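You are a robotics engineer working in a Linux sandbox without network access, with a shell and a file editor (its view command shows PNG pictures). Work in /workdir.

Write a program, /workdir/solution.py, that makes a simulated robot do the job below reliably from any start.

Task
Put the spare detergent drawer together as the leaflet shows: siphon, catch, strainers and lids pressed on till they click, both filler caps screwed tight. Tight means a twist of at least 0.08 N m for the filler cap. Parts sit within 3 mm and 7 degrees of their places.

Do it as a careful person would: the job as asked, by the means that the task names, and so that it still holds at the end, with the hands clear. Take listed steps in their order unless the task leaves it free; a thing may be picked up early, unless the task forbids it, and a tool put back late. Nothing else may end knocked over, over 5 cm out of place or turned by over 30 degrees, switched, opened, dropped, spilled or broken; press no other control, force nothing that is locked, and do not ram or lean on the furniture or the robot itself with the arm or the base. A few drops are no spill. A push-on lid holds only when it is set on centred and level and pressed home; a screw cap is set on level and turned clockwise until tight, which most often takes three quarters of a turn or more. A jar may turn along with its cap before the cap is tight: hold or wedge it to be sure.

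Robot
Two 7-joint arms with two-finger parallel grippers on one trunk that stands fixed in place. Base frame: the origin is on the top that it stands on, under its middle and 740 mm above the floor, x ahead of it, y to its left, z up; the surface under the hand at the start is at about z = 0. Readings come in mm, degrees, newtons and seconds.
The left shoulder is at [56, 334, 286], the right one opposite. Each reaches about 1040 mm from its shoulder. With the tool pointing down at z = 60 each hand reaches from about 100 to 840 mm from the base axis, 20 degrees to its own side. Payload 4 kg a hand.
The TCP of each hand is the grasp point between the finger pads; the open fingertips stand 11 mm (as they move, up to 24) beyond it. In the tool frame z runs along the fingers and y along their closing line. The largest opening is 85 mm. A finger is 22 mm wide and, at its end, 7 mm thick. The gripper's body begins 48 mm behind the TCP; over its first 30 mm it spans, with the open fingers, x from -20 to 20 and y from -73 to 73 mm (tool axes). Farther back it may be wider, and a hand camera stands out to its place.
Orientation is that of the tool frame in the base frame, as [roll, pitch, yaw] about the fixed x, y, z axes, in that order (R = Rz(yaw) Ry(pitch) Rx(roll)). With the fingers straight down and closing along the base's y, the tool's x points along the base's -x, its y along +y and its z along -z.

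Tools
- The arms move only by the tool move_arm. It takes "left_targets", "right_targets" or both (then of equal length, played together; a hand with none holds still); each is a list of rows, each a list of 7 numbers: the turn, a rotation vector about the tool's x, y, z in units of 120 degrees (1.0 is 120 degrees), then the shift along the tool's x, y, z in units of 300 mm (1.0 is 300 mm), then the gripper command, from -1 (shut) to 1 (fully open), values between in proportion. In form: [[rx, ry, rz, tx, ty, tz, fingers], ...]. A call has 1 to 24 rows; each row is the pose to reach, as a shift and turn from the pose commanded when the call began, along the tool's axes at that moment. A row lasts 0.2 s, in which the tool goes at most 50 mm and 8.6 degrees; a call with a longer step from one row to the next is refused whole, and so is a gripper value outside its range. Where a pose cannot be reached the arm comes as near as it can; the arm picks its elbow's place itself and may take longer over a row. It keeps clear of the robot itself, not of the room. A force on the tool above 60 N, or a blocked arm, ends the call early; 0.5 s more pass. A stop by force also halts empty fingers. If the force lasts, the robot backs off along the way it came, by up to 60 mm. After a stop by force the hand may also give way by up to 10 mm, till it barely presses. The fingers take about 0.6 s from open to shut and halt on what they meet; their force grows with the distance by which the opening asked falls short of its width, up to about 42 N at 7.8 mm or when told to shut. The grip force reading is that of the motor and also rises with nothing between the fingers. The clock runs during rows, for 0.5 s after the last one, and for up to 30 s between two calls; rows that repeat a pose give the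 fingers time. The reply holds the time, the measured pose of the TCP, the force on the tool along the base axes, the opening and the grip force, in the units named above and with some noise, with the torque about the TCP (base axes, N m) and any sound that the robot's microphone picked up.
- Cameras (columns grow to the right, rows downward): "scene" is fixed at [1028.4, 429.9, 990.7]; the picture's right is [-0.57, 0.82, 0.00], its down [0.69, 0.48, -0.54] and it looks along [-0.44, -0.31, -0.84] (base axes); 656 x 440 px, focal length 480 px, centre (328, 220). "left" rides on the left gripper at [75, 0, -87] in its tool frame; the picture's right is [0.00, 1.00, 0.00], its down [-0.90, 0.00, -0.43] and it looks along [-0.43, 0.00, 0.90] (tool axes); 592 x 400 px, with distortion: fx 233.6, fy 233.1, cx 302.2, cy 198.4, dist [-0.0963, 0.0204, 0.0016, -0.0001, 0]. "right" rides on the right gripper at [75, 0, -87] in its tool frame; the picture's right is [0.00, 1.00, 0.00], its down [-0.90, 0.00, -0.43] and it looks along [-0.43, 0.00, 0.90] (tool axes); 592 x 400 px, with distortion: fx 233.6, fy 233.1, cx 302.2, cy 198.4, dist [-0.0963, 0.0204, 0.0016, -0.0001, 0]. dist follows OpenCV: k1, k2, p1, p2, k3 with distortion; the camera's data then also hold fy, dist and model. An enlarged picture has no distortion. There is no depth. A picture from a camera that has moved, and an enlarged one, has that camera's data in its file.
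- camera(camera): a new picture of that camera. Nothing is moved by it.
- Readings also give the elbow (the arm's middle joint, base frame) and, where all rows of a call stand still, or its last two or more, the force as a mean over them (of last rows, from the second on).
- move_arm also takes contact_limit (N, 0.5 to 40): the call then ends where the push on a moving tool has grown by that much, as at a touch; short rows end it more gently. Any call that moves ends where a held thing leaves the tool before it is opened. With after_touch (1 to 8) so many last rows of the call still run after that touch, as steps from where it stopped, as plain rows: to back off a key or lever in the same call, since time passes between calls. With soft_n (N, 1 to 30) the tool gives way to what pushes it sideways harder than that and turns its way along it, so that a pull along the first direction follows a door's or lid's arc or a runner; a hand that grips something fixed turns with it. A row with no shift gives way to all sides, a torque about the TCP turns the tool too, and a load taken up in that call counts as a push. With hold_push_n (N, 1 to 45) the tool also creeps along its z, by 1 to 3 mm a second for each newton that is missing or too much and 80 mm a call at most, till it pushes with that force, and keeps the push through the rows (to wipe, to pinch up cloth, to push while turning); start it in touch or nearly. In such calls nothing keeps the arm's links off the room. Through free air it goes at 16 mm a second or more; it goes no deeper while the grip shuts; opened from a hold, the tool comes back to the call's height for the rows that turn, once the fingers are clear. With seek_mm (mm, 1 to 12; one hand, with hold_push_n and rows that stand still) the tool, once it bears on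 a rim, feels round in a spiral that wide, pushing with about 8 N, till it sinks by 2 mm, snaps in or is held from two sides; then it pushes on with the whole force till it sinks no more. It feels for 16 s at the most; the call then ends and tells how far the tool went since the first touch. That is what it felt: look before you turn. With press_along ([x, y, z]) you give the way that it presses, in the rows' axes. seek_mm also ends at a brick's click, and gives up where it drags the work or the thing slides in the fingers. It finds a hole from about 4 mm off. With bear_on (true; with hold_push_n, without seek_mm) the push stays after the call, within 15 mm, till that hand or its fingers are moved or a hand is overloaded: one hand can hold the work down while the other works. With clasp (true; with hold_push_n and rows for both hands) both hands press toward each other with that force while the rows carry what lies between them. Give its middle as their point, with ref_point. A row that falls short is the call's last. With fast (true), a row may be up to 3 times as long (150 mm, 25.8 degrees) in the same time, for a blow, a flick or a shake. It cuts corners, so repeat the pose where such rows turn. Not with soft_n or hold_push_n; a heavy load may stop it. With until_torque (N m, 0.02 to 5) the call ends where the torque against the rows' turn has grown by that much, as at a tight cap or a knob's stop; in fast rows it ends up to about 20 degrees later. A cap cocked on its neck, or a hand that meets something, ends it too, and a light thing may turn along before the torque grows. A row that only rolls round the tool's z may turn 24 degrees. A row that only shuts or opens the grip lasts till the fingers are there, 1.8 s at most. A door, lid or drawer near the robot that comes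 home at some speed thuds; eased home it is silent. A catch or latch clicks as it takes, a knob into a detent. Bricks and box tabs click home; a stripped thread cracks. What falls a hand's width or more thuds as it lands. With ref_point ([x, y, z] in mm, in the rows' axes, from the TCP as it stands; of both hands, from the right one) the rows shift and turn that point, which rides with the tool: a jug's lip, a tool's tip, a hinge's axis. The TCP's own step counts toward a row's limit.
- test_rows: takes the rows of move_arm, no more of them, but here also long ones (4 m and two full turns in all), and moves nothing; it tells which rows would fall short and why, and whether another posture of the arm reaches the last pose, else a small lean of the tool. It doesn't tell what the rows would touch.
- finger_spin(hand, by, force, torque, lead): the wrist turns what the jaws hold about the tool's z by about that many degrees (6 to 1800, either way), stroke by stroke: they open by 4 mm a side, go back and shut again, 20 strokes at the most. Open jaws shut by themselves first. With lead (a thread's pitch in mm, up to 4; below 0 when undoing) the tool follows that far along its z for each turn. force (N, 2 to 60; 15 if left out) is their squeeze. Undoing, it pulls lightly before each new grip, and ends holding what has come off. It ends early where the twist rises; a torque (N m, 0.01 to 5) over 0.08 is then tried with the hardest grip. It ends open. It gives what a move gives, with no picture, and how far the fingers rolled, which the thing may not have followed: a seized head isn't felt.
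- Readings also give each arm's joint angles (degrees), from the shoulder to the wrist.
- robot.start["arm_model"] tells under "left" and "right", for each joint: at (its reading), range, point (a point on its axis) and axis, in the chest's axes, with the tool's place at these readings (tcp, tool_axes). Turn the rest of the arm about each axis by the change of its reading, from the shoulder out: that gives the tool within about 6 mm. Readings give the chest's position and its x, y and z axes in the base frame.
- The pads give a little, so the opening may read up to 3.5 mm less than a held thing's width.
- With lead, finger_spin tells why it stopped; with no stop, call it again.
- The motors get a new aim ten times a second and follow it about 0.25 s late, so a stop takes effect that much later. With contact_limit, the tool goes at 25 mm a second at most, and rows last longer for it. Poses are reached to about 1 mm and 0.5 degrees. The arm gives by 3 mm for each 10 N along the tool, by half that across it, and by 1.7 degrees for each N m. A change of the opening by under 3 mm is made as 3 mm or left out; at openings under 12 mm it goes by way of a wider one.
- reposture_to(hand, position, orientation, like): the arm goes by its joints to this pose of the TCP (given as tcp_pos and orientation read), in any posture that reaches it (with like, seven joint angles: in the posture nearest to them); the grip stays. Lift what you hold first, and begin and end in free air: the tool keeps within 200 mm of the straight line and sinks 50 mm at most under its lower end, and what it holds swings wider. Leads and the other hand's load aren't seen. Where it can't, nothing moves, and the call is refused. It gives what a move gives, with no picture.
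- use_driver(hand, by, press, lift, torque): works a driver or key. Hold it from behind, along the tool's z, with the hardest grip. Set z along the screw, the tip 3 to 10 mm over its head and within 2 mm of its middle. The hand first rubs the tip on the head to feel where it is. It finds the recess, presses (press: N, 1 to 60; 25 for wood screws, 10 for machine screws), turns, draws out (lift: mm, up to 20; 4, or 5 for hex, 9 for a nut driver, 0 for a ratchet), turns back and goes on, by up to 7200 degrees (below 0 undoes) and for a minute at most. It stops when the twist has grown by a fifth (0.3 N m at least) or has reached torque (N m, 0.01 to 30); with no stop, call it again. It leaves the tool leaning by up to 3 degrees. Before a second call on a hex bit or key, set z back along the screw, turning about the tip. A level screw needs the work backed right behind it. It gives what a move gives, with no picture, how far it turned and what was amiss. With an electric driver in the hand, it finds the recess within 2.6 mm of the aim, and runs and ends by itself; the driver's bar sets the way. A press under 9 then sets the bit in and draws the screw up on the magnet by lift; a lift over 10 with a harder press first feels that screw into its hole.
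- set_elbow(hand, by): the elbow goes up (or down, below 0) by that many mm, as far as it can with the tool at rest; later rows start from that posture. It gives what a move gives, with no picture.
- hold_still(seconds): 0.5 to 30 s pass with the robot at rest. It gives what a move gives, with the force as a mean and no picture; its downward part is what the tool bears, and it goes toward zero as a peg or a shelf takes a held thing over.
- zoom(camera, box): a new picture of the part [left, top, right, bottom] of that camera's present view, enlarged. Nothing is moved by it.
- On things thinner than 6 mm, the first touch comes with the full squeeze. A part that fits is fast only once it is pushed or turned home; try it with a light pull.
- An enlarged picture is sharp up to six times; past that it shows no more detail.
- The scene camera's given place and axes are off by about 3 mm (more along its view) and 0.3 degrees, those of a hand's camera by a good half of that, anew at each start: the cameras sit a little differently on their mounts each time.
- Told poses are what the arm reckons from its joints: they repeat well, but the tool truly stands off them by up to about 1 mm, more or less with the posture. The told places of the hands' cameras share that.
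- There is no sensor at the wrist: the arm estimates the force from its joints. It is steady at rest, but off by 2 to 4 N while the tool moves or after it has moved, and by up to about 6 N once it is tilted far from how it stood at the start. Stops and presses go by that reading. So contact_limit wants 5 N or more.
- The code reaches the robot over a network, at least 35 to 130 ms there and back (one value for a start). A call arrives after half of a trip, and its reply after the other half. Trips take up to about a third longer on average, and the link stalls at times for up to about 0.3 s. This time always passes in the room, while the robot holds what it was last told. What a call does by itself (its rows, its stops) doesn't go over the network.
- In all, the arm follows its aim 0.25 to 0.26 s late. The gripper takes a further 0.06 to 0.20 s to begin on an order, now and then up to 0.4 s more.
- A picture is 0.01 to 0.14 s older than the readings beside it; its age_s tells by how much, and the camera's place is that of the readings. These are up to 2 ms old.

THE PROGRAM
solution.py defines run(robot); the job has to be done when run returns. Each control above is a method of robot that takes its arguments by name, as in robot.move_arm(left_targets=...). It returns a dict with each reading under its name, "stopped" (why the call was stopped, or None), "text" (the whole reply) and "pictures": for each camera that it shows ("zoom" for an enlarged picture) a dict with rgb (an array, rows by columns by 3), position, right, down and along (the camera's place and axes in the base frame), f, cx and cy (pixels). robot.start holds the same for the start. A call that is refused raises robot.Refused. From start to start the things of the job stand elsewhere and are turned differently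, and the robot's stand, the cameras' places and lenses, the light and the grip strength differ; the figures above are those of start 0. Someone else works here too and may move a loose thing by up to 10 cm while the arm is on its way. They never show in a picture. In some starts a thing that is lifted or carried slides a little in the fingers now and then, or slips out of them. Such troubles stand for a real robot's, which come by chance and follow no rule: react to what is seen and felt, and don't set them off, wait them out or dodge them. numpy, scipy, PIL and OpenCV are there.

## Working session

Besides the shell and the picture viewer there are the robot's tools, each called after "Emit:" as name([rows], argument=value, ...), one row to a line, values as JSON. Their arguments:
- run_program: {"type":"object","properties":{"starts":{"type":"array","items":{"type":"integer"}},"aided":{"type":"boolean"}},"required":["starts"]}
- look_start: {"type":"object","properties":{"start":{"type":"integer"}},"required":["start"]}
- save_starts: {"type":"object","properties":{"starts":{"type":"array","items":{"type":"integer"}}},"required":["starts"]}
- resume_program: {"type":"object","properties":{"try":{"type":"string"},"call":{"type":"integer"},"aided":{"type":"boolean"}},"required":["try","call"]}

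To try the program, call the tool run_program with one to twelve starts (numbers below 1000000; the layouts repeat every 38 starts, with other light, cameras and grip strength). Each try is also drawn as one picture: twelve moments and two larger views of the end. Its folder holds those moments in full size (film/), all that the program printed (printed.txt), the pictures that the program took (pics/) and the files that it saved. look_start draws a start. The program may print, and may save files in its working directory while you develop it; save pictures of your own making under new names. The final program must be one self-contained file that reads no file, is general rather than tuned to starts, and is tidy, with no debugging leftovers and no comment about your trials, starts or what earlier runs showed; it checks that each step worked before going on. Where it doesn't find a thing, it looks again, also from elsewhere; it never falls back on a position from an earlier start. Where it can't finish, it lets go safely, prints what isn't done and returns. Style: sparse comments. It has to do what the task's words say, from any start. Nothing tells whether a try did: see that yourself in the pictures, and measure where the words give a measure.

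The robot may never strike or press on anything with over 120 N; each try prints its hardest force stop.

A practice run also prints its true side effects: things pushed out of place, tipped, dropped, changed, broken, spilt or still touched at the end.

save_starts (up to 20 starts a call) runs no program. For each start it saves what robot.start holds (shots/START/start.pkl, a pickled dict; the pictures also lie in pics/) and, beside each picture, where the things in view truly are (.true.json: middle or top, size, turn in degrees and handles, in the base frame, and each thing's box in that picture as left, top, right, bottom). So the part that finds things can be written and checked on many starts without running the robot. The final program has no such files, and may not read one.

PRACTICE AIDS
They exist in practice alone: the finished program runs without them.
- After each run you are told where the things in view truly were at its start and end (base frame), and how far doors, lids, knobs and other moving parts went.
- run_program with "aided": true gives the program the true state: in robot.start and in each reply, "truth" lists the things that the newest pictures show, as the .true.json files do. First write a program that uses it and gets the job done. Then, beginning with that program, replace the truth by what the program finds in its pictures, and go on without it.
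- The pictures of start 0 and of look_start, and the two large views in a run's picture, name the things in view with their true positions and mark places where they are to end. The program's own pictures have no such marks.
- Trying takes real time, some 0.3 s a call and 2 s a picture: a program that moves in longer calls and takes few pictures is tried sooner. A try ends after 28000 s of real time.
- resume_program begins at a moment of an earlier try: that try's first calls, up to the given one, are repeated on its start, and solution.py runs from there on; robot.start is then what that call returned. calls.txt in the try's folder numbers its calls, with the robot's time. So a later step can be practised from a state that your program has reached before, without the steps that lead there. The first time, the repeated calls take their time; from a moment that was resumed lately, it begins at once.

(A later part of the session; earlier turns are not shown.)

```bash
cd /workdir && ./ep 051_start25 1249 2400 170 | head -150; cat runs/051_start25/printed.txt | tail -20; cat dev/spy.py dev/e16.py dev/e20.py
```

```text
1278.2    fit1 low s=0.03 w=0.00 d=[3.1 0.  0. ]
1278.2   TROUBLE the powder flap is no longer where it was
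1278.2 #904 recover powder flap
1279.1 #905 take powder flap cost 16 left
1291.0    fit2 low s=0.02 w=0.00 d=[2.6 0.  0. ]
1291.0   TROUBLE the powder flap is no longer where it was
1291.0 #910 recover powder flap
1291.9 #911 take powder flap cost 17 left
1303.8    fit3 low s=0.03 w=0.00 d=[ 2.2 -0.2  0. ]
1303.8   TROUBLE the powder flap is no longer where it was
1303.8 #916 recover powder flap
1304.6 #917 take powder flap cost 17 left
1316.6    fit4 low s=0.02 w=0.00 d=[ 1.9 -0.3 -0. ]
1316.6   TROUBLE the powder flap is no longer where it was
1316.6 #922 recover powder flap
1317.5 #923 take powder flap cost 20 left
1330.5    fit5 low s=0.08 w=0.00 d=[ 1.7 -2.8 -0. ]
1330.5   TROUBLE the powder flap is no longer where it was
1330.5 #928 recover powder flap
1331.4 #929 take powder flap cost 16 left
1344.8    fit6 low s=0.03 w=0.00 d=[ 2.8 -0.2  0. ]
1344.8   TROUBLE the powder flap is no longer where it was
1344.8 #934 recover powder flap
1345.7 #935 take powder flap cost 17 left
1357.8    fit7 low s=0.02 w=0.00 d=[ 1.5 -0.2 -0. ]
1357.8   TROUBLE the powder flap is no longer where it was
1357.8 #940 recover powder flap
1358.7 #941 take powder flap cost 18 left
1371.7    fit8 low s=0.09 w=0.00 d=[ 2.8 -1.7 -0. ]
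1371.7   TROUBLE the powder flap is no longer where it was
1371.7 #946 recover powder flap
1372.6 #947 take powder flap cost 16 left
1385.2    fit9 low s=0.03 w=0.00 d=[ 3.2 -0.3  0. ]
1385.2   TROUBLE the powder flap is no longer where it was
1385.2 #952 recover powder flap
1386.1 #953 take powder flap cost 21 left
1398.3    fit10 low s=0.02 w=0.00 d=[ 2.2 -0.2  0. ]
1398.3   TROUBLE the powder flap is no longer where it was
1398.3 #958 recover powder flap
1399.2 #959 take powder flap cost 19 left
1412.1    fit11 low s=0.13 w=0.00 d=[ 3.8 -2.  -0. ]
1412.1   TROUBLE the powder flap is no longer where it was
1412.1 #964 recover powder flap
1413.0 #965 take powder flap cost 18 left
1427.0    fit12 low s=0.07 w=0.00 d=[ 2.6 -2.9 -0. ]
1427.0   TROUBLE the powder flap is no longer where it was
1427.0 #970 recover powder flap
1428.0 #971 take powder flap cost 18 left
1440.1    fit13 low s=0.07 w=0.00 d=[ 3.6 -0.9 -0. ]
1440.1   TROUBLE the powder flap is no longer where it was
1440.1 #976 recover strainer of the detergent tank
1441.0 #977 take powder flap cost 2 left
1448.9    fit14 low s=0.06 w=0.00 d=[ 3.3 -1.5 -0. ]
1448.9   TROUBLE the powder flap is no longer where it was
1448.9 #982 recover powder flap
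1449.8 #983 take powder flap cost 2 left
1456.3    fit15 low s=0.02 w=0.00 d=[ 2.9 -0.2  0. ]
1456.3   TROUBLE the powder flap is no longer where it was
1456.3 #988 recover powder flap
1457.2 #989 take powder flap cost 3 left
1463.8    fit16 low s=0.03 w=0.00 d=[ 2.5 -0.1  0. ]
1463.8   TROUBLE the powder flap is no longer where it was
1463.8 #994 recover powder flap
1464.6 #995 take powder flap cost 2 left
1471.2    fit17 low s=0.03 w=0.00 d=[ 2.9 -0.3 -0. ]
1471.2   TROUBLE the powder flap is no longer where it was
1471.2 #1000 recover powder flap
1472.1 #1001 take powder flap cost 5 left
1479.7    fit18 low s=0.08 w=0.00 d=[ 3. -3. -0.]
1479.7   TROUBLE the powder flap is no longer where it was
1479.7 #1006 recover powder flap
1480.6 #1007 take powder flap cost 2 left
1488.4    fit19 low s=0.03 w=0.00 d=[ 3.3 -0.3  0. ]
1488.4   TROUBLE the powder flap is no longer where it was
1488.4 #1012 recover powder flap
1489.3 #1013 take powder flap cost 3 left
1495.8    fit20 low s=0.02 w=0.00 d=[ 2.2 -0.4 -0. ]
1495.8   TROUBLE the powder flap is no longer where it was
1495.8 #1018 recover powder flap
1496.8 #1019 take powder flap cost 4 left
1504.0    fit21 low s=0.08 w=0.00 d=[ 1.3 -2.  -0. ]
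1504.0   TROUBLE the powder flap is no longer where it was
1504.0 #1024 recover powder flap
1504.9 #1025 take powder flap cost 2 left
1512.1    fit22 low s=0.05 w=0.00 d=[ 3.4 -0.5  0. ]
1512.1   TROUBLE the powder flap is no longer where it was
1512.1 #1030 recover powder flap
1513.0 #1031 take powder flap cost 4 left
1519.5    fit23 low s=0.03 w=0.00 d=[ 1.8 -0.2 -0. ]
1519.5   TROUBLE the powder flap is no longer where it was
1519.5 #1036 recover powder flap
1520.4 #1037 take powder flap cost 4 left
1527.7    fit24 low s=0.07 w=0.00 d=[ 2. -2. -0.]
1527.7   TROUBLE the powder flap is no longer where it was
1527.7 #1042 recover powder flap
1528.6 #1043 take powder flap cost 4 left
1537.0    fit25 low s=0.07 w=0.00 d=[ 2.9 -1.  -0. ]
1537.0   TROUBLE the powder flap is no longer where it was
1537.0 #1048 recover powder flap
1537.9 #1049 take powder flap cost 4 left
1544.4    fit26 low s=0.10 w=0.00 d=[ 3.6 -3.  -0. ]
1544.4   TROUBLE the powder flap is no longer where it was
1544.4 solution.py", line 2244, in follow
1544.4 cpu 90.321922325
FAIL
import time,pickle,os,traceback,sys,base64
np.set_printoptions(precision=1,suppress=True,linewidth=200)
_LOG=open('log.txt','w'); _N=[0]; _T=[0.]; _TRUTH={}; _CALLS=[0]; _VERB=[0]
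def log(*a): print(f'{_T[0]:6.1f}',*a,file=_LOG,flush=True)
def _draw(view,items,others=()):
    im=(255*(np.clip(view.rgb,0,255)/255)**.7).astype(np.uint8)[:,:,::-1].copy()
    for shape,T in items:
        at,al,out,ln,rim=shape.edges_from(apply(inverse(T),view.eye)); at=apply(T,at)
        if not len(at): continue
        s=view.sees(at,others); px=view.project(at[s])
        for (u,v),r in zip(px,rim[s]): cv2.circle(im,(int(u*16),int(v*16)),12,(0,0,255) if r else (0,255,255),-1,cv2.LINE_AA,4)
    return im
_fit=fit
def fit(shape,start,views,prior,tint=None,others=(),*a,**k):
    F=_fit(shape,start,views,prior,tint,others,*a,**k)
    fr=sys._getframe(1); th=fr.f_locals.get('thing'); up=fr.f_back if fr.f_code.co_name=='measure' else fr
    while up.f_code.co_name.startswith('<'): up=up.f_back
    who=up.f_code.co_name
    if who in _QUIET: return F
    _N[0]+=1; d=apply(F.T,shape.middle)-apply(start,shape.middle)
    log(f'   fit{_N[0]} {who} {th.name[:14] if th else ""} s={F.score:.2f} n={F.seen:.2f} d={d} r={Rotation.from_matrix(F.T[:3,:3]@start[:3,:3].T).as_rotvec(degrees=True)}'.replace('  ',' ').replace('[ ','['))
    cv2.imwrite(f'fit{_N[0]:03d}.jpg',np.hstack([_draw(v,[(shape,F.T)],others)[:399] for v in views[:2]]))
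    return F
_QUIET=("identify","calibrate","locate","reconsider","remeasure")
_ident=Sight.identify
def identify(self,thing,views,start,*a,**k):
    F=_ident(self,thing,views,start,*a,**k)
    if sys._getframe(1).f_code.co_name=='take':
        _N[0]+=1; log(f'   fit{_N[0]} low s={F.score:.2f} w={F.worth:.2f} d={apply(F.T,thing.shape.middle)-thing.middle}'); cv2.imwrite(f'fit{_N[0]:03d}.jpg',_draw(views[0],[(thing.shape,F.T)]))
    return F
Sight.identify=identify
_scan=Sight.scan
def scan(self,hand,whole,things,*a):
    old={t:(t.T,t.trust,t.middle) for t in things if t.known}; _scan(self,hand,whole,things,*a)
    log('   scan',hand.name,*[t.name[:11]+(':LOST' if not t.known else f':{t.trust:.2f}' if t not in old else f':{t.trust-old[t][1]:+.2f} d={t.middle-old[t][2]} a={angle_between(old[t][0]@t.kind.symmetries,t.T).min():.0f}') for t in things if t.known or t in old])
Sight.scan=scan
_KEYS={'stopped','text','time','chest position','chest axes','stops so far','pictures','truth'}
class Spy:
    def __init__(self,robot): self._r=robot; self.start=robot.start; self.Refused=robot.Refused
    def __getattr__(self,name):
        f=getattr(self._r,name)
        def g(**k):
            try: r=f(**k)
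            except self.Refused as e: log('  REFUSED',name,str(e)[:200]); raise
            _CALLS[0]+=1; _T[0]=r.get('time',_T[0])
            extra={a:b for a,b in r.items() if a not in _KEYS and not a.startswith(('left','right','stopped'))}
            if name not in('zoom','camera') and (r['stopped'] and 'by as much as was asked' not in r['stopped'] or extra): log(f'  #{_CALLS[0]}',name,str(r['stopped'] or '')[:110].replace('the force on the tool changed by as much as was asked','TOUCH').split('; the comm')[0],extra or '')
            for t in r.get('truth',[]): _TRUTH.setdefault(t['name'],{})[0]=t
            return r
        return g
_init=Job.__init__
def _ji(self,robot): _init(self,Spy(robot))
Job.__init__=_ji
_call=Hand.call
def call(self,tool,aim=None,**k):
    r=_call(self,tool,aim,**k)
    opt={a:b for a,b in k.items() if a in('contact_limit','hold_push_n','seek_mm','until_torque','by','torque','soft_n')}
    if opt and (self.load or 'hold_push_n' in opt):
        log(f'  #{_CALLS[0]}',*[f'{a[:4]}={b}' for a,b in opt.items()],'off',self.load.offset if self.load else self.T[:3,3],'F',self.force,'M',r[self.name+'_moment'],'o',self.opening)
    return r
Hand.call=call
def _all(job): return [job.leaflet]+job.things+list(job.hands)
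def dump(job):
    A=_all(job)
    def enc(v):
        return ('@',A.index(v)) if isinstance(v,(Thing,Hand)) else ('B',v.poses,v.half,np.array(v.margin)) if isinstance(v,Boxes) else [enc(x) for x in v] if isinstance(v,list) else v
    skip=('glimpses','seat','entry','play','kind','shape','robot','arm','lens','hands','things','parts','room','fixtures','mast')
    st=[{k:enc(v) for k,v in vars(o).items() if k not in skip} for o in A+[job.room,job]]
    s={k:v for k,v in job.robot.start.items() if k not in('pictures','truth')}
    s['pictures']={c:{k:(v.shape if k=='rgb' else v) for k,v in p.items()} for c,p in job.robot.start['pictures'].items()}
    pickle.dump((st,s,_CALLS[0]),open(f'state{_CALLS[0]:04d}.pkl','wb'))
def restore(robot,blob):
    st,s,_CALLS[0]=pickle.loads(base64.b64decode(blob))
    for p in s['pictures'].values(): p['rgb']=np.zeros(p['rgb'],np.uint8)
    robot.start=s; job=Job(robot); A=_all(job)
    def dec(v):
        if isinstance(v,tuple) and len(v) and isinstance(v[0],str): return A[v[1]] if v[0]=='@' else Boxes(*v[1:]) if v[0]=='B' else v
        return [dec(x) for x in v] if isinstance(v,list) else v
    for o,d in zip(A+[job.room,job],st): vars(o).update({k:dec(v) for k,v in d.items() if k not in('seat','entry','play')})
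    return job
def _wrap(name,save):
    f=getattr(Job,name)
    def g(self,*a,**k):
        if save: dump(self)
        log(f'#{_CALLS[0]}',name,*[x.name for x in a if hasattr(x,'name')],*[f'cost {x.cost:.0f} {x.take.hand.name}' for x in a if isinstance(x,Leg)]); return f(self,*a,**k)
    setattr(Job,name,g)
for _n in('is_tight','take','pour','get_out','put_aside','work_free','hand_over','set_down','insert','make_way','slide_drawer','withdraw','press','press_on_top','screw','search','recover','survey','inspect'):
    if hasattr(Job,_n): _wrap(_n,_n not in('make_way','is_tight','press','press_on_top','screw'))
_ti=Trouble.__init__
def _tr(self,*a): log('  TROUBLE',*a); Exception.__init__(self,*a)
Trouble.__init__=_tr
# resume from a state and go on till the tumbled part is in its place
def run(robot):
    job=restore(robot,STATE)
    p=[p for p in job.parts if p.tumbled and not p.fast][-1]
    try:
        while not p.fast:
            q=job.next_part(); job.persist(q,job.toward_seat,lambda:job.next_part() is not q)
        print('OK',p.name)
    except Exception: log(traceback.format_exc()[-700:]); print('FAIL')
    pickle.dump(_ALL,open('truth.pkl','wb')); log('cpu',time.process_time())
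# normal run with the truth logged (aided); ends after the part LAST
_sg=Spy.__getattr__; _ALL={}
def sg(self,name):
    f=_sg(self,name)
    def g(**k):
        r=f(**k)
        if r.get('truth') and name=='zoom': _ALL[_CALLS[0]]=r['truth']
        return r
    return g
Spy.__getattr__=sg
def truth_near(p,at):
    key=p.name.split(' of ')[0].replace(' lid',' tank lid')
    for n in sorted(_ALL)[::-1][:30]:
        c=[t for t in _ALL[n] if t['name']==key and np.linalg.norm(np.array(t['centre'])-at)<(400 if ' of ' not in p.name else 120)]
        if c: return min(c,key=lambda t:np.linalg.norm(np.array(t['centre'])-at))
_take=Job.take
def take(self,p,leg):
    if p.tumbled:
        t=truth_near(p,p.middle); log('  LIES',p.name[:12],p.middle,'tilt %.0f'%np.degrees(np.arccos(np.clip(p.T[2,2],-1,1))),'TRUE',t and (t['centre'],t['tilt'],t['foot_top_z']))
    return _take(self,p,leg)
Job.take=take

LAST=None; _MAXT=1e9
_rec=Job.recover
def recover(self,p):
    if _T[0]>_MAXT: raise KeyError('time')
    return _rec(self,p)
Job.recover=recover
```

```bash
cd /workdir && cp -r src /tmp/src_052 && python3 dev/build.py dev/spy.py dev/e9.py && awk 'length>120{print FILENAME": "FNR}' src/*.py; cat lg trb; cat dev/e21.py
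```

```text
src/i_job.py: 396
#!/bin/bash
# compact log
cat runs/$1*/log.txt | sed "s/,\? *'hardest[^,}]*//; s/{}//" | grep -v 'move_arm *$\|reposture_to *$' | sed 's/  */ /g; s/-0\. /0 /g; s/-0\.\]/0]/g; s/\. / /g; s/\.\]/]/g; s/check_//; s/ of th / /' | cut -c1-${2:-170}
#!/bin/bash
for r in runs/$1_*; do echo "== ${r#runs/} $(tail -1 $r/log.txt | cut -c1-18)"; grep "TROUBLE\|Error" $r/log.txt | grep -v "no longer where\|was refused" | sed 's/  */ /g; s/TROUBLE the //; s/ of the / /' | cut -c1-110; done
# stress: every part is let fall once, near its seat or over a tank or another thing
_rng=np.random.default_rng(); _DROPPED=set(); _P=1.0
_ins=Job.insert
def insert(self,p,give):
    hand=p.base
    if p not in _DROPPED and _rng.uniform()<_P:
        _DROPPED.add(p)
        def tool(h=0.): return shifted(p.home@give.turn[0],h*Z)@inverse(p.local)
        self.travel(hand,tool(give.rise[0]),give.q[0],tool())
        to=(self.tray.middle-p.middle)*(1,1,0)*_rng.uniform(0,1.3)+np.r_[_rng.normal(0,35,2),_rng.uniform(0,40)]
        T=shifted(hand.aim@pose(turn(Z,_rng.normal(0,12))@turn(Y,_rng.normal(0,6))),to)
        q,ok=hand.arm.follow(hand.q,T[None],6)
        if not ok[0] or self.room.gap(hand,q,self.room.tall()+self.room.other_arm(hand,10))[0]<5: T=hand.aim
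        rows=self.hands[0].__class__.rows(hand,T,25,2); k=max(len(rows)-4,0)
        for r in rows[k:]: r[6]=min((hand.opening+8)/42.5-1,1)
        log('DROP',p.name,'from',p.middle,'by',to)
        hand.call('move_arm',**{hand.name+'_targets':rows}); hand.feel(hand.T)
        raise Trouble('still held')
    return _ins(self,p,give)
Job.insert=insert
_T0=[0]; _rec2=Job.recover; _take2=Job.take; _sea=Job.search
def _limit(f):
    def g(self,*a):
        if _T[0]-_T0[0]>520: raise TimeoutError('time')
        return f(self,*a)
    return g
Job.take=_limit(Job.take); Job.search=_limit(Job.search); Job.work_free=_limit(Job.work_free)
def run(robot):
    job=Job(robot); res=''
    try:
        job.survey()
        for p in job.parts:
            _T0[0]=_T[0]
            if p.parent is not job.tray and not p.parent.fast: res+='-'; continue
            try: job.bring(p); res+='+'
            except (Trouble,TimeoutError) as e:
                t=truth_near(p,p.middle if p.known else p.last_seen); res+='F'
                log('FAIL',p.name,e,'TRUE',t and (t['centre'],t['tilt'],t['foot_top_z'])); job.withdraw()
                if 'tank' in p.name and ' of ' not in p.name or res.count('F')>1: break
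    except Exception: log(traceback.format_exc()[-900:]); print('CRASH')
    pickle.dump(_ALL,open('truth.pkl','wb')); log('cpu',time.process_time()); print(res)
```

Emit:
run_program(starts=[456,494,495,496,497,498,499,500,501,502,503,504])

```text
start 456: the program ran to its end; ended at 773 s after 576 calls; force stops 0; side effects: none; picture: runs/052_start456/film.png
truly, at the start (base frame, mm): detergent drawer tray middle [617.0, -39.0, 23.0], turned 86.0 degrees; powder flap middle [953.0, -120.0, 32.0], turned -59.0 degrees; drawer front middle [384.0, -24.0, 37.0], turned -155.0 degrees; detergent tank middle [531.0, 249.0, 30.0], turned -83.0 degrees; softener tank middle [374.0, 202.0, 30.0], turned 2.0 degrees; siphon cap middle [182.0, 31.0, 11.0], turned 170.0 degrees; release catch middle [776.0, 255.0, 9.0], turned 1.0 degrees; strainer middle [555.0, 150.0, 9.0], turned 96.0 degrees; detergent tank lid middle [802.0, 45.0, 11.0], turned 179.0 degrees; filler cap middle [492.0, 125.0, 8.0], turned 151.0 degrees; strainer middle [233.0, -135.0, 9.0], turned -132.0 degrees; softener tank lid middle [238.0, 270.0, 11.0], turned -99.0 degrees; filler cap middle [126.0, -85.0, 8.0], turned -115.0 degrees; leaflet middle [477.0, -305.0, 133.0], turned 179.0 degrees
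truly, at the end (base frame, mm): detergent drawer tray middle [621.0, -35.0, 23.0], turned 79.0 degrees; powder flap middle [622.0, -35.0, 36.0], turned -102.0 degrees; drawer front middle [734.0, -57.0, 38.0], turned 79.0 degrees; detergent tank middle [602.0, -89.0, 34.0], turned -102.0 degrees; softener tank middle [649.0, 17.0, 34.0], turned -102.0 degrees; siphon cap middle [553.0, 36.0, 36.0], turned 169.0 degrees; release catch middle [525.0, -16.0, 45.0], turned 79.0 degrees; strainer middle [649.0, 17.0, 32.0], turned -147.0 degrees; detergent tank lid middle [602.0, -89.0, 69.0], turned 78.0 degrees; filler cap middle [649.0, 17.0, 78.0], turned -87.0 degrees; strainer middle [602.0, -89.0, 32.0], turned -101.0 degrees; softener tank lid middle [649.0, 17.0, 69.0], turned -102.0 degrees; filler cap middle [602.0, -89.0, 78.0], turned 128.0 degrees; catch block middle [880.0, -78.0, 9.0], turned 180.0 degrees; leaflet middle [477.0, -305.0, 133.0], turned 179.0 degrees; dish brush middle [1080.0, -298.0, 20.0], turned -172.0 degrees
The drawer is put together.

start 494: the program ran to its end; ended at 813 s after 569 calls; force stops 0; side effects: none; picture: runs/052_start494/film.png
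truly, at the start (base frame, mm): detergent drawer tray middle [617.0, -39.0, 23.0], turned 86.0 degrees; powder flap middle [953.0, -120.0, 32.0], turned -59.0 degrees; drawer front middle [384.0, -24.0, 37.0], turned -155.0 degrees; detergent tank middle [531.0, 249.0, 30.0], turned -83.0 degrees; softener tank middle [374.0, 202.0, 30.0], turned 2.0 degrees; siphon cap middle [182.0, 31.0, 11.0], turned 170.0 degrees; release catch middle [776.0, 255.0, 9.0], turned 1.0 degrees; strainer middle [555.0, 150.0, 9.0], turned 96.0 degrees; detergent tank lid middle [802.0, 45.0, 11.0], turned 179.0 degrees; filler cap middle [492.0, 125.0, 8.0], turned 151.0 degrees; strainer middle [233.0, -135.0, 9.0], turned -132.0 degrees; softener tank lid middle [238.0, 270.0, 11.0], turned -99.0 degrees; filler cap middle [126.0, -85.0, 8.0], turned -115.0 degrees; leaflet middle [477.0, -305.0, 133.0], turned 179.0 degrees
truly, at the end (base frame, mm): detergent drawer tray middle [619.0, -36.0, 23.0], turned 82.0 degrees; powder flap middle [620.0, -37.0, 36.0], turned -98.0 degrees; drawer front middle [733.0, -51.0, 38.0], turned 82.0 degrees; detergent tank middle [603.0, -91.0, 34.0], turned -98.0 degrees; softener tank middle [645.0, 17.0, 34.0], turned -98.0 degrees; siphon cap middle [547.0, 30.0, 36.0], turned 172.0 degrees; release catch middle [523.0, -23.0, 45.0], turned 82.0 degrees; strainer middle [645.0, 17.0, 32.0], turned 67.0 degrees; detergent tank lid middle [603.0, -91.0, 69.0], turned 82.0 degrees; filler cap middle [645.0, 17.0, 78.0], turned -83.0 degrees; strainer middle [603.0, -91.0, 32.0], turned 87.0 degrees; softener tank lid middle [645.0, 17.0, 69.0], turned -98.0 degrees; filler cap middle [603.0, -91.0, 78.0], turned 40.0 degrees; catch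 block middle [880.0, -78.0, 9.0], turned 180.0 degrees; leaflet middle [477.0, -305.0, 133.0], turned 179.0 degrees
The drawer is put together.

start 495: the program ran to its end; ended at 907 s after 661 calls; force stops 0; side effects: none; picture: runs/052_start495/film.png
truly, at the start (base frame, mm): detergent drawer tray middle [331.0, -46.0, 23.0], turned -149.0 degrees; powder flap middle [137.0, 72.0, 32.0], turned 83.0 degrees; drawer front middle [494.0, -345.0, 37.0], turned -96.0 degrees; detergent tank middle [260.0, 309.0, 30.0], turned 81.0 degrees; softener tank middle [355.0, -248.0, 30.0], turned -80.0 degrees; siphon cap middle [314.0, -551.0, 11.0], turned -60.0 degrees; release catch middle [322.0, 210.0, 9.0], turned -87.0 degrees; strainer middle [573.0, 206.0, 9.0], turned -140.0 degrees; detergent tank lid middle [326.0, 137.0, 11.0], turned -92.0 degrees; filler cap middle [101.0, 196.0, 8.0], turned 105.0 degrees; softener tank lid middle [283.0, -385.0, 11.0], turned -95.0 degrees; filler cap middle [405.0, -459.0, 8.0], turned -115.0 degrees; leaflet middle [651.0, -56.0, 133.0], turned -92.0 degrees; catch block middle [428.0, 230.0, 9.0], turned -90.0 degrees; dish brush middle [648.0, 430.0, 20.0], turned -82.0 degrees
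truly, at the end (base frame, mm): detergent drawer tray middle [330.0, -42.0, 23.0], turned -153.0 degrees; powder flap middle [329.0, -40.0, 36.0], turned 26.0 degrees; drawer front middle [279.0, 62.0, 38.0], turned -153.0 degrees; detergent tank middle [384.0, -23.0, 34.0], turned -153.0 degrees; softener tank middle [272.0, -50.0, 34.0], turned 26.0 degrees; siphon cap middle [316.0, -138.0, 36.0], turned 117.0 degrees; release catch middle [374.0, -128.0, 45.0], turned 27.0 degrees; strainer middle [384.0, -23.0, 32.0], turned 160.0 degrees; detergent tank lid middle [384.0, -23.0, 69.0], turned -153.0 degrees; filler cap middle [272.0, -50.0, 78.0], turned -77.0 degrees; softener tank lid middle [272.0, -50.0, 69.0], turned -154.0 degrees; filler cap middle [384.0, -23.0, 79.0], turned -149.0 degrees; catch block middle [428.0, 230.0, 9.0], turned -90.0 degrees; leaflet middle [651.0, -56.0, 133.0], turned -92.0 degrees
The drawer is put together.

start 496: the program ran to its end; ended at 978 s after 687 calls; force stops 0; side effects: none; picture: runs/052_start496/film.png
truly, at the start (base frame, mm): detergent drawer tray middle [318.0, -85.0, 23.0], turned -85.0 degrees; powder flap middle [420.0, 155.0, 32.0], turned 42.0 degrees; drawer front middle [550.0, -394.0, 37.0], turned -80.0 degrees; detergent tank middle [262.0, 55.0, 30.0], turned -88.0 degrees; softener tank middle [290.0, -235.0, 30.0], turned -83.0 degrees; siphon cap middle [76.0, -237.0, 11.0], turned 164.0 degrees; release catch middle [306.0, 319.0, 9.0], turned -21.0 degrees; strainer middle [479.0, 242.0, 9.0], turned 21.0 degrees; detergent tank lid middle [235.0, 148.0, 11.0], turned -100.0 degrees; filler cap middle [534.0, 309.0, 8.0], turned 108.0 degrees; strainer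 middle [319.0, -389.0, 9.0], turned -69.0 degrees; filler cap middle [184.0, -376.0, 8.0], turned 18.0 degrees; leaflet middle [609.0, -47.0, 133.0], turned -100.0 degrees; catch block middle [428.0, 230.0, 9.0], turned -90.0 degrees; dish brush middle [648.0, 430.0, 20.0], turned -82.0 degrees
truly, at the end (base frame, mm): detergent drawer tray middle [318.0, -77.0, 23.0], turned -89.0 degrees; powder flap middle [316.0, -78.0, 36.0], turned 92.0 degrees; drawer front middle [202.0, -80.0, 38.0], turned -89.0 degrees; detergent tank middle [325.0, -22.0, 34.0], turned -89.0 degrees; softener tank middle [301.0, -134.0, 34.0], turned -89.0 degrees; siphon cap middle [399.0, -132.0, 36.0], turned 107.0 degrees; release catch middle [415.0, -75.0, 45.0], turned 90.0 degrees; strainer middle [325.0, -22.0, 32.0], turned 106.0 degrees; detergent tank lid middle [325.0, -22.0, 69.0], turned -89.0 degrees; filler cap middle [325.0, -22.0, 78.0], turned -85.0 degrees; softener tank lid middle [301.0, -134.0, 69.0], turned -89.0 degrees; filler cap middle [301.0, -134.0, 78.0], turned -147.0 degrees; leaflet middle [609.0, -47.0, 133.0], turned -100.0 degrees
The drawer is put together.

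start 497: the program ran to its end; ended at 801 s after 598 calls; force stops 0; side effects: none; picture: runs/052_start497/film.png
truly, at the start (base frame, mm): detergent drawer tray middle [299.0, 71.0, 23.0], turned -91.0 degrees; powder flap middle [273.0, 439.0, 32.0], turned -28.0 degrees; drawer front middle [443.0, -126.0, 37.0], turned -91.0 degrees; detergent tank middle [325.0, 245.0, 30.0], turned -114.0 degrees; softener tank middle [356.0, -163.0, 30.0], turned 17.0 degrees; siphon cap middle [224.0, -89.0, 11.0], turned -156.0 degrees; release catch middle [493.0, 320.0, 9.0], turned -21.0 degrees; strainer middle [288.0, 365.0, 9.0], turned -110.0 degrees; detergent tank lid middle [128.0, 144.0, 11.0], turned 167.0 degrees; filler cap middle [485.0, 220.0, 8.0], turned -94.0 degrees; softener tank lid middle [382.0, -373.0, 11.0], turned 166.0 degrees; filler cap middle [231.0, -216.0, 8.0], turned -36.0 degrees; catch block middle [428.0, 380.0, 9.0], turned -90.0 degrees; leaflet middle [650.0, 45.0, 133.0], turned -90.0 degrees; dish brush middle [648.0, 580.0, 20.0], turned -82.0 degrees
truly, at the end (base frame, mm): detergent drawer tray middle [311.0, 63.0, 23.0], turned -101.0 degrees; powder flap middle [310.0, 64.0, 36.0], turned -100.0 degrees; drawer front middle [198.0, 84.0, 38.0], turned -101.0 degrees; detergent tank middle [329.0, 117.0, 34.0], turned -100.0 degrees; softener tank middle [284.0, 11.0, 34.0], turned 79.0 degrees; siphon cap middle [380.0, -6.0, 36.0], turned 65.0 degrees; release catch middle [407.0, 46.0, 45.0], turned 79.0 degrees; strainer middle [329.0, 117.0, 32.0], turned 170.0 degrees; detergent tank lid middle [329.0, 117.0, 69.0], turned 80.0 degrees; filler cap middle [329.0, 117.0, 78.0],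 turned 33.0 degrees; softener tank lid middle [284.0, 11.0, 69.0], turned -101.0 degrees; filler cap middle [284.0, 11.0, 78.0], turned 161.0 degrees; leaflet middle [650.0, 45.0, 133.0], turned -90.0 degrees; catch block middle [428.0, 380.0, 9.0], turned -90.0 degrees
The drawer is put together.

start 498: the program ran to its end; ended at 902 s after 631 calls; force stops 0; side effects: none; picture: runs/052_start498/film.png
truly, at the start (base frame, mm): detergent drawer tray middle [257.0, -317.0, 23.0], turned 90.0 degrees; powder flap middle [447.0, -125.0, 32.0], turned 16.0 degrees; drawer front middle [456.0, -573.0, 37.0], turned -79.0 degrees; detergent tank middle [268.0, -156.0, 30.0], turned -107.0 degrees; softener tank middle [226.0, -451.0, 30.0], turned 84.0 degrees; siphon cap middle [370.0, -532.0, 11.0], turned 170.0 degrees; release catch middle [460.0, -58.0, 9.0], turned 49.0 degrees; strainer middle [351.0, 12.0, 9.0], turned -169.0 degrees; detergent tank lid middle [149.0, 123.0, 11.0], turned 74.0 degrees; filler cap middle [432.0, 113.0, 8.0], turned 83.0 degrees; strainer middle [119.0, -662.0, 9.0], turned 128.0 degrees; softener tank lid middle [161.0, -541.0, 11.0], turned 103.0 degrees; filler cap middle [292.0, -556.0, 8.0], turned -4.0 degrees; catch block middle [428.0, 30.0, 9.0], turned -90.0 degrees; leaflet middle [630.0, -412.0, 133.0], turned -94.0 degrees; dish brush middle [648.0, 230.0, 20.0], turned -82.0 degrees
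truly, at the end (base frame, mm): detergent drawer tray middle [287.0, -280.0, 23.0], turned 79.0 degrees; powder flap middle [289.0, -281.0, 36.0], turned 79.0 degrees; drawer front middle [401.0, -301.0, 38.0], turned 79.0 degrees; detergent tank middle [269.0, -335.0, 34.0], turned -101.0 degrees; softener tank middle [315.0, -228.0, 34.0], turned 79.0 degrees; siphon cap middle [219.0, -210.0, 36.0], turned -11.0 degrees; release catch middle [192.0, -262.0, 45.0], turned 80.0 degrees; strainer middle [315.0, -228.0, 32.0], turned -86.0 degrees; detergent tank lid middle [269.0, -335.0, 69.0], turned -101.0 degrees; filler cap middle [315.0, -228.0, 78.0], turned -139.0 degrees; softener tank lid middle [315.0, -228.0, 69.0], turned -101.0 degrees; filler cap middle [269.0, -335.0, 78.0], turned 14.0 degrees; leaflet middle [630.0, -412.0, 133.0], turned -94.0 degrees; catch block middle [428.0, 30.0, 9.0], turned -90.0 degrees
The drawer is put together.

start 499: the program ran to its end; ended at 863 s after 600 calls; force stops 0; side effects: none; picture: runs/052_start499/film.png
truly, at the start (base frame, mm): detergent drawer tray middle [385.0, -205.0, 23.0], turned 124.0 degrees; powder flap middle [388.0, 20.0, 32.0], turned -122.0 degrees; drawer front middle [439.0, -464.0, 37.0], turned 47.0 degrees; detergent tank middle [79.0, -154.0, 30.0], turned -136.0 degrees; softener tank middle [562.0, -318.0, 30.0], turned 26.0 degrees; siphon cap middle [738.0, -456.0, 11.0], turned -165.0 degrees; release catch middle [333.0, -30.0, 9.0], turned -141.0 degrees; strainer middle [88.0, 83.0, 9.0], turned 144.0 degrees; detergent tank lid middle [233.0, -8.0, 11.0], turned -38.0 degrees; filler cap middle [91.0, -9.0, 8.0], turned 113.0 degrees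; strainer middle [512.0, -496.0, 9.0], turned 57.0 degrees; softener tank lid middle [281.0, -431.0, 11.0], turned 32.0 degrees; filler cap middle [585.0, -463.0, 8.0], turned -9.0 degrees; leaflet middle [666.0, -59.0, 133.0], turned -39.0 degrees; catch block middle [211.0, 112.0, 9.0], turned -45.0 degrees
truly, at the end (base frame, mm): detergent drawer tray middle [382.0, -207.0, 23.0], turned 118.0 degrees; powder flap middle [383.0, -206.0, 36.0], turned -62.0 degrees; drawer front middle [484.0, -153.0, 38.0], turned 118.0 degrees; detergent tank middle [402.0, -260.0, 34.0], turned -62.0 degrees; softener tank middle [372.0, -149.0, 34.0], turned 117.0 degrees; siphon cap middle [285.0, -195.0, 36.0], turned 58.0 degrees; release catch middle [296.0, -252.0, 45.0], turned -63.0 degrees; detergent tank lid middle [402.0, -260.0, 69.0], turned -62.0 degrees; filler cap middle [372.0, -149.0, 78.0], turned -24.0 degrees; strainer middle [402.0, -260.0, 32.0], turned 118.0 degrees; softener tank lid middle [372.0, -149.0, 69.0], turned 117.0 degrees; filler cap middle [402.0, -260.0, 78.0], turned -163.0 degrees; leaflet middle [666.0, -59.0, 133.0], turned -39.0 degrees; catch block middle [211.0, 112.0, 9.0], turned -45.0 degrees; dish brush middle [225.0, 409.0, 20.0], turned -37.0 degrees
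The drawer is put together.

start 500: the program ran to its end; ended at 837 s after 609 calls; force stops 0; side effects: none; picture: runs/052_start500/film.png
truly, at the start (base frame, mm): detergent drawer tray middle [291.0, -128.0, 23.0], turned -84.0 degrees; powder flap middle [228.0, 283.0, 32.0], turned 46.0 degrees; drawer front middle [386.0, -348.0, 37.0], turned -78.0 degrees; detergent tank middle [354.0, 67.0, 30.0], turned 64.0 degrees; softener tank middle [106.0, -585.0, 30.0], turned 131.0 degrees; siphon cap middle [285.0, -553.0, 11.0], turned -134.0 degrees; release catch middle [407.0, 299.0, 9.0], turned 39.0 degrees; strainer middle [94.0, -144.0, 9.0], turned -11.0 degrees; detergent tank lid middle [101.0, 153.0, 11.0], turned 128.0 degrees; filler cap middle [449.0, 240.0, 8.0], turned -99.0 degrees; strainer middle [484.0, -186.0, 9.0], turned -110.0 degrees; softener tank lid middle [181.0, -435.0, 11.0], turned 59.0 degrees; filler cap middle [376.0, -484.0, 8.0], turned 55.0 degrees; leaflet middle [614.0, -83.0, 133.0], turned -89.0 degrees; catch block middle [378.0, 180.0, 9.0], turned -90.0 degrees; dish brush middle [598.0, 380.0, 20.0], turned -82.0 degrees
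truly, at the end (base frame, mm): detergent drawer tray middle [283.0, -119.0, 23.0], turned -97.0 degrees; powder flap middle [281.0, -119.0, 36.0], turned -97.0 degrees; drawer front middle [169.0, -104.0, 38.0], turned -97.0 degrees; detergent tank middle [298.0, -64.0, 34.0], turned 82.0 degrees; softener tank middle [258.0, -173.0, 34.0], turned -98.0 degrees; siphon cap middle [355.0, -185.0, 36.0], turned -97.0 degrees; release catch middle [379.0, -132.0, 45.0], turned 83.0 degrees; detergent tank lid middle [298.0, -64.0, 69.0], turned 82.0 degrees; filler cap middle [298.0, -64.0, 78.0], turned 30.0 degrees; strainer middle [298.0, -64.0, 32.0], turned 172.0 degrees; softener tank lid middle [258.0, -173.0, 69.0], turned 82.0 degrees; filler cap middle [258.0, -173.0, 78.0], turned -88.0 degrees; catch block middle [378.0, 180.0, 9.0], turned -90.0 degrees; leaflet middle [614.0, -83.0, 133.0], turned -89.0 degrees; dish brush middle [598.0, 380.0, 20.0], turned -82.0 degrees
The drawer is put together.

start 501: the program ran to its end; ended at 943 s after 728 calls; force stops 0; side effects: none; picture: runs/052_start501/film.png
truly, at the start (base frame, mm): detergent drawer tray middle [339.0, -47.0, 23.0], turned -99.0 degrees; powder flap middle [168.0, 341.0, 32.0], turned -155.0 degrees; drawer front middle [386.0, -360.0, 37.0], turned 179.0 degrees; detergent tank middle [286.0, 115.0, 30.0], turned -86.0 degrees; softener tank middle [410.0, -487.0, 30.0], turned -101.0 degrees; siphon cap middle [419.0, -277.0, 11.0], turned 81.0 degrees; release catch middle [402.0, 395.0, 9.0], turned -175.0 degrees; strainer middle [427.0, 186.0, 9.0], turned -171.0 degrees; detergent tank lid middle [65.0, 117.0, 11.0], turned -92.0 degrees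; filler cap middle [271.0, 208.0, 8.0], turned 86.0 degrees; strainer middle [205.0, -203.0, 9.0], turned -142.0 degrees; softener tank lid middle [142.0, -447.0, 11.0], turned -64.0 degrees; filler cap middle [351.0, -187.0, 8.0], turned 164.0 degrees; leaflet middle [588.0, -23.0, 133.0], turned -92.0 degrees; catch block middle [378.0, 280.0, 9.0], turned -90.0 degrees; dish brush middle [598.0, 480.0, 20.0], turned -82.0 degrees
truly, at the end (base frame, mm): detergent drawer tray middle [347.0, -54.0, 23.0], turned -105.0 degrees; powder flap middle [345.0, -54.0, 36.0], turned -105.0 degrees; drawer front middle [235.0, -25.0, 38.0], turned -105.0 degrees; detergent tank middle [369.0, -1.0, 34.0], turned -105.0 degrees; softener tank middle [316.0, -104.0, 34.0], turned -105.0 degrees; siphon cap middle [410.0, -128.0, 36.0], turned -15.0 degrees; release catch middle [441.0, -78.0, 45.0], turned 76.0 degrees; strainer middle [369.0, -1.0, 32.0], turned -120.0 degrees; detergent tank lid middle [369.0, -1.0, 69.0], turned -105.0 degrees; filler cap middle [369.0, -1.0, 78.0], turned -118.0 degrees; softener tank lid middle [316.0, -104.0, 69.0], turned -105.0 degrees; filler cap middle [316.0, -104.0, 78.0], turned -17.0 degrees; leaflet middle [588.0, -23.0, 133.0], turned -92.0 degrees; catch block middle [378.0, 280.0, 9.0], turned -90.0 degrees
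The drawer is put together.

start 502: the program ran to its end; ended at 877 s after 616 calls; force stops 0; side effects: none; picture: runs/052_start502/film.png
truly, at the start (base frame, mm): detergent drawer tray middle [365.0, -5.0, 23.0], turned -108.0 degrees; drawer front middle [443.0, -227.0, 37.0], turned 64.0 degrees; detergent tank middle [288.0, 158.0, 30.0], turned -95.0 degrees; softener tank middle [161.0, 2.0, 30.0], turned -161.0 degrees; siphon cap middle [177.0, -189.0, 11.0], turned -153.0 degrees; release catch middle [488.0, 174.0, 9.0], turned 4.0 degrees; strainer middle [542.0, 347.0, 9.0], turned -102.0 degrees; detergent tank lid middle [416.0, 251.0, 11.0], turned -87.0 degrees; filler cap middle [241.0, 255.0, 8.0], turned 147.0 degrees; strainer middle [292.0, -201.0, 9.0], turned 86.0 degrees; softener tank lid middle [246.0, -320.0, 11.0], turned 103.0 degrees; filler cap middle [381.0, -421.0, 8.0], turned 156.0 degrees; catch block middle [428.0, 330.0, 9.0], turned -90.0 degrees; leaflet middle [652.0, -4.0, 133.0], turned -84.0 degrees; dish brush middle [648.0, 530.0, 20.0], turned -82.0 degrees
truly, at the end (base frame, mm): detergent drawer tray middle [369.0, -9.0, 23.0], turned -114.0 degrees; powder flap middle [368.0, -9.0, 36.0], turned 66.0 degrees; drawer front middle [264.0, 38.0, 38.0], turned -114.0 degrees; detergent tank middle [399.0, 39.0, 34.0], turned -114.0 degrees; softener tank middle [330.0, -53.0, 34.0], turned 65.0 degrees; siphon cap middle [419.0, -93.0, 36.0], turned 142.0 degrees; release catch middle [458.0, -49.0, 45.0], turned 66.0 degrees; strainer middle [399.0, 39.0, 32.0], turned 81.0 degrees; detergent tank lid middle [399.0, 39.0, 69.0], turned -114.0 degrees; filler cap middle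 [399.0, 39.0, 78.0], turned -102.0 degrees; strainer middle [330.0, -53.0, 32.0], turned -87.0 degrees; softener tank lid middle [330.0, -53.0, 69.0], turned 65.0 degrees; filler cap middle [330.0, -53.0, 78.0], turned 86.0 degrees; catch block middle [428.0, 330.0, 9.0], turned -90.0 degrees; leaflet middle [652.0, -4.0, 133.0], turned -84.0 degrees
The drawer is put together.

start 503: the program ran to its end; ended at 890 s after 649 calls; force stops 0; side effects: none; picture: runs/052_start503/film.png
truly, at the start (base frame, mm): detergent drawer tray middle [310.0, -96.0, 23.0], turned 101.0 degrees; powder flap middle [449.0, 110.0, 32.0], turned 114.0 degrees; drawer front middle [462.0, -397.0, 37.0], turned 107.0 degrees; detergent tank middle [294.0, 52.0, 30.0], turned -87.0 degrees; softener tank middle [322.0, -269.0, 30.0], turned -89.0 degrees; siphon cap middle [16.0, -415.0, 11.0], turned 102.0 degrees; release catch middle [365.0, 177.0, 9.0], turned 122.0 degrees; strainer middle [491.0, 205.0, 9.0], turned 78.0 degrees; detergent tank lid middle [199.0, 177.0, 11.0], turned -106.0 degrees; filler cap middle [486.0, -25.0, 8.0], turned -109.0 degrees; strainer middle [473.0, -206.0, 9.0], turned -46.0 degrees; softener tank lid middle [241.0, -358.0, 11.0], turned 75.0 degrees; filler cap middle [360.0, -423.0, 8.0], turned -12.0 degrees; leaflet middle [647.0, -87.0, 133.0], turned -86.0 degrees; catch block middle [428.0, 230.0, 9.0], turned -90.0 degrees
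truly, at the end (base frame, mm): detergent drawer tray middle [310.0, -91.0, 23.0], turned 92.0 degrees; powder flap middle [312.0, -91.0, 36.0], turned 92.0 degrees; drawer front middle [425.0, -86.0, 38.0], turned 92.0 degrees; detergent tank middle [305.0, -147.0, 34.0], turned -88.0 degrees; softener tank middle [327.0, -34.0, 34.0], turned -89.0 degrees; siphon cap middle [228.0, -37.0, 36.0], turned 92.0 degrees; release catch middle [213.0, -94.0, 45.0], turned 92.0 degrees; strainer middle [327.0, -34.0, 32.0], turned -88.0 degrees; detergent tank lid middle [305.0, -147.0, 69.0], turned -88.0 degrees; filler cap middle [327.0, -34.0, 78.0], turned 74.0 degrees; strainer middle [305.0, -147.0, 32.0], turned 107.0 degrees; softener tank lid middle [327.0, -34.0, 69.0], turned 91.0 degrees; filler cap middle [305.0, -147.0, 78.0], turned -145.0 degrees; leaflet middle [647.0, -87.0, 133.0], turned -86.0 degrees; catch block middle [428.0, 230.0, 9.0], turned -90.0 degrees; dish brush middle [648.0, 430.0, 20.0], turned -82.0 degrees
The drawer is put together.

start 504: the program ran to its end; ended at 837 s after 594 calls; force stops 0; side effects: none; picture: runs/052_start504/film.png
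truly, at the start (base frame, mm): detergent drawer tray middle [271.0, 164.0, 23.0], turned 82.0 degrees; powder flap middle [461.0, 494.0, 32.0], turned -172.0 degrees; drawer front middle [314.0, -55.0, 37.0], turned -67.0 degrees; detergent tank middle [271.0, 313.0, 30.0], turned -91.0 degrees; softener tank middle [168.0, 7.0, 30.0], turned 89.0 degrees; siphon cap middle [416.0, -176.0, 11.0], turned 36.0 degrees; release catch middle [293.0, 472.0, 9.0], turned -120.0 degrees; strainer middle [411.0, 370.0, 9.0], turned 1.0 degrees; detergent tank lid middle [87.0, 458.0, 11.0], turned -117.0 degrees; filler cap middle [312.0, 572.0, 8.0], turned 26.0 degrees; strainer middle [413.0, -41.0, 9.0], turned 12.0 degrees; softener tank lid middle [106.0, -137.0, 11.0], turned 139.0 degrees; filler cap middle [462.0, 12.0, 8.0], turned 104.0 degrees; catch block middle [378.0, 480.0, 9.0], turned -90.0 degrees; dish brush middle [598.0, 680.0, 20.0], turned -82.0 degrees; leaflet middle [615.0, 170.0, 133.0], turned -88.0 degrees
truly, at the end (base frame, mm): detergent drawer tray middle [270.0, 168.0, 23.0], turned 79.0 degrees; powder flap middle [272.0, 167.0, 36.0], turned 79.0 degrees; drawer front middle [384.0, 146.0, 38.0], turned 79.0 degrees; detergent tank middle [252.0, 114.0, 34.0], turned -101.0 degrees; softener tank middle [299.0, 219.0, 34.0], turned 78.0 degrees; siphon cap middle [203.0, 238.0, 36.0], turned 168.0 degrees; release catch middle [175.0, 187.0, 45.0], turned 78.0 degrees; strainer middle [299.0, 219.0, 32.0], turned 64.0 degrees; detergent tank lid middle [252.0, 114.0, 69.0], turned 79.0 degrees; filler cap middle [299.0, 219.0, 78.0], turned 90.0 degrees; softener tank lid middle [299.0, 219.0, 69.0], turned -102.0 degrees; filler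 cap middle [252.0, 114.0, 78.0], turned -43.0 degrees; leaflet middle [615.0, 170.0, 133.0], turned -88.0 degrees; catch block middle [378.0, 480.0, 9.0], turned -90.0 degrees; dish brush middle [598.0, 680.0, 20.0], turned -82.0 degrees
The drawer is put together.
```

```bash
cd /workdir && ./trb 052 && ls runs/052_start501 | grep -v "^fit\|^state" && ls runs/052_start501/film
```

```text
== 052_start456  773.3 cpu 78.9343
== 052_start494  813.2 cpu 79.6192
== 052_start495  907.4 cpu 120.739
 261.7 detergent tank has slipped from the right hand
== 052_start496  977.6 cpu 148.338
 247.8 detergent tank has slipped from the left hand
 435.3 strainer softener tank is the other way round
 443.2 strainer softener tank is the other way round
 862.5 drawer front has slipped from the right hand
== 052_start497  801.1 cpu 89.2696
== 052_start498  902.3 cpu 88.8166
== 052_start499  863.2 cpu 129.428
== 052_start500  837.4 cpu 86.0091
== 052_start501  942.5 cpu 107.023
 107.3 powder flap does not go into its place
 525.5 detergent lid does not go into its place
 856.2 drawer front has slipped from the right hand
== 052_start502  876.6 cpu 106.343
== 052_start503  890.2 cpu 135.710
 125.1 release catch has slipped from the right hand
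== 052_start504  836.9 cpu 81.8134
calls.txt
film
film.png
log.txt
pics
printed.txt
solution.py
00_0s.png
01_45s.png
02_81s.png
03_103s.png
04_154s.png
05_218s.png
06_309s.png
07_432s.png
08_595s.png
09_710s.png
10_846s.png
11_943s.png
```

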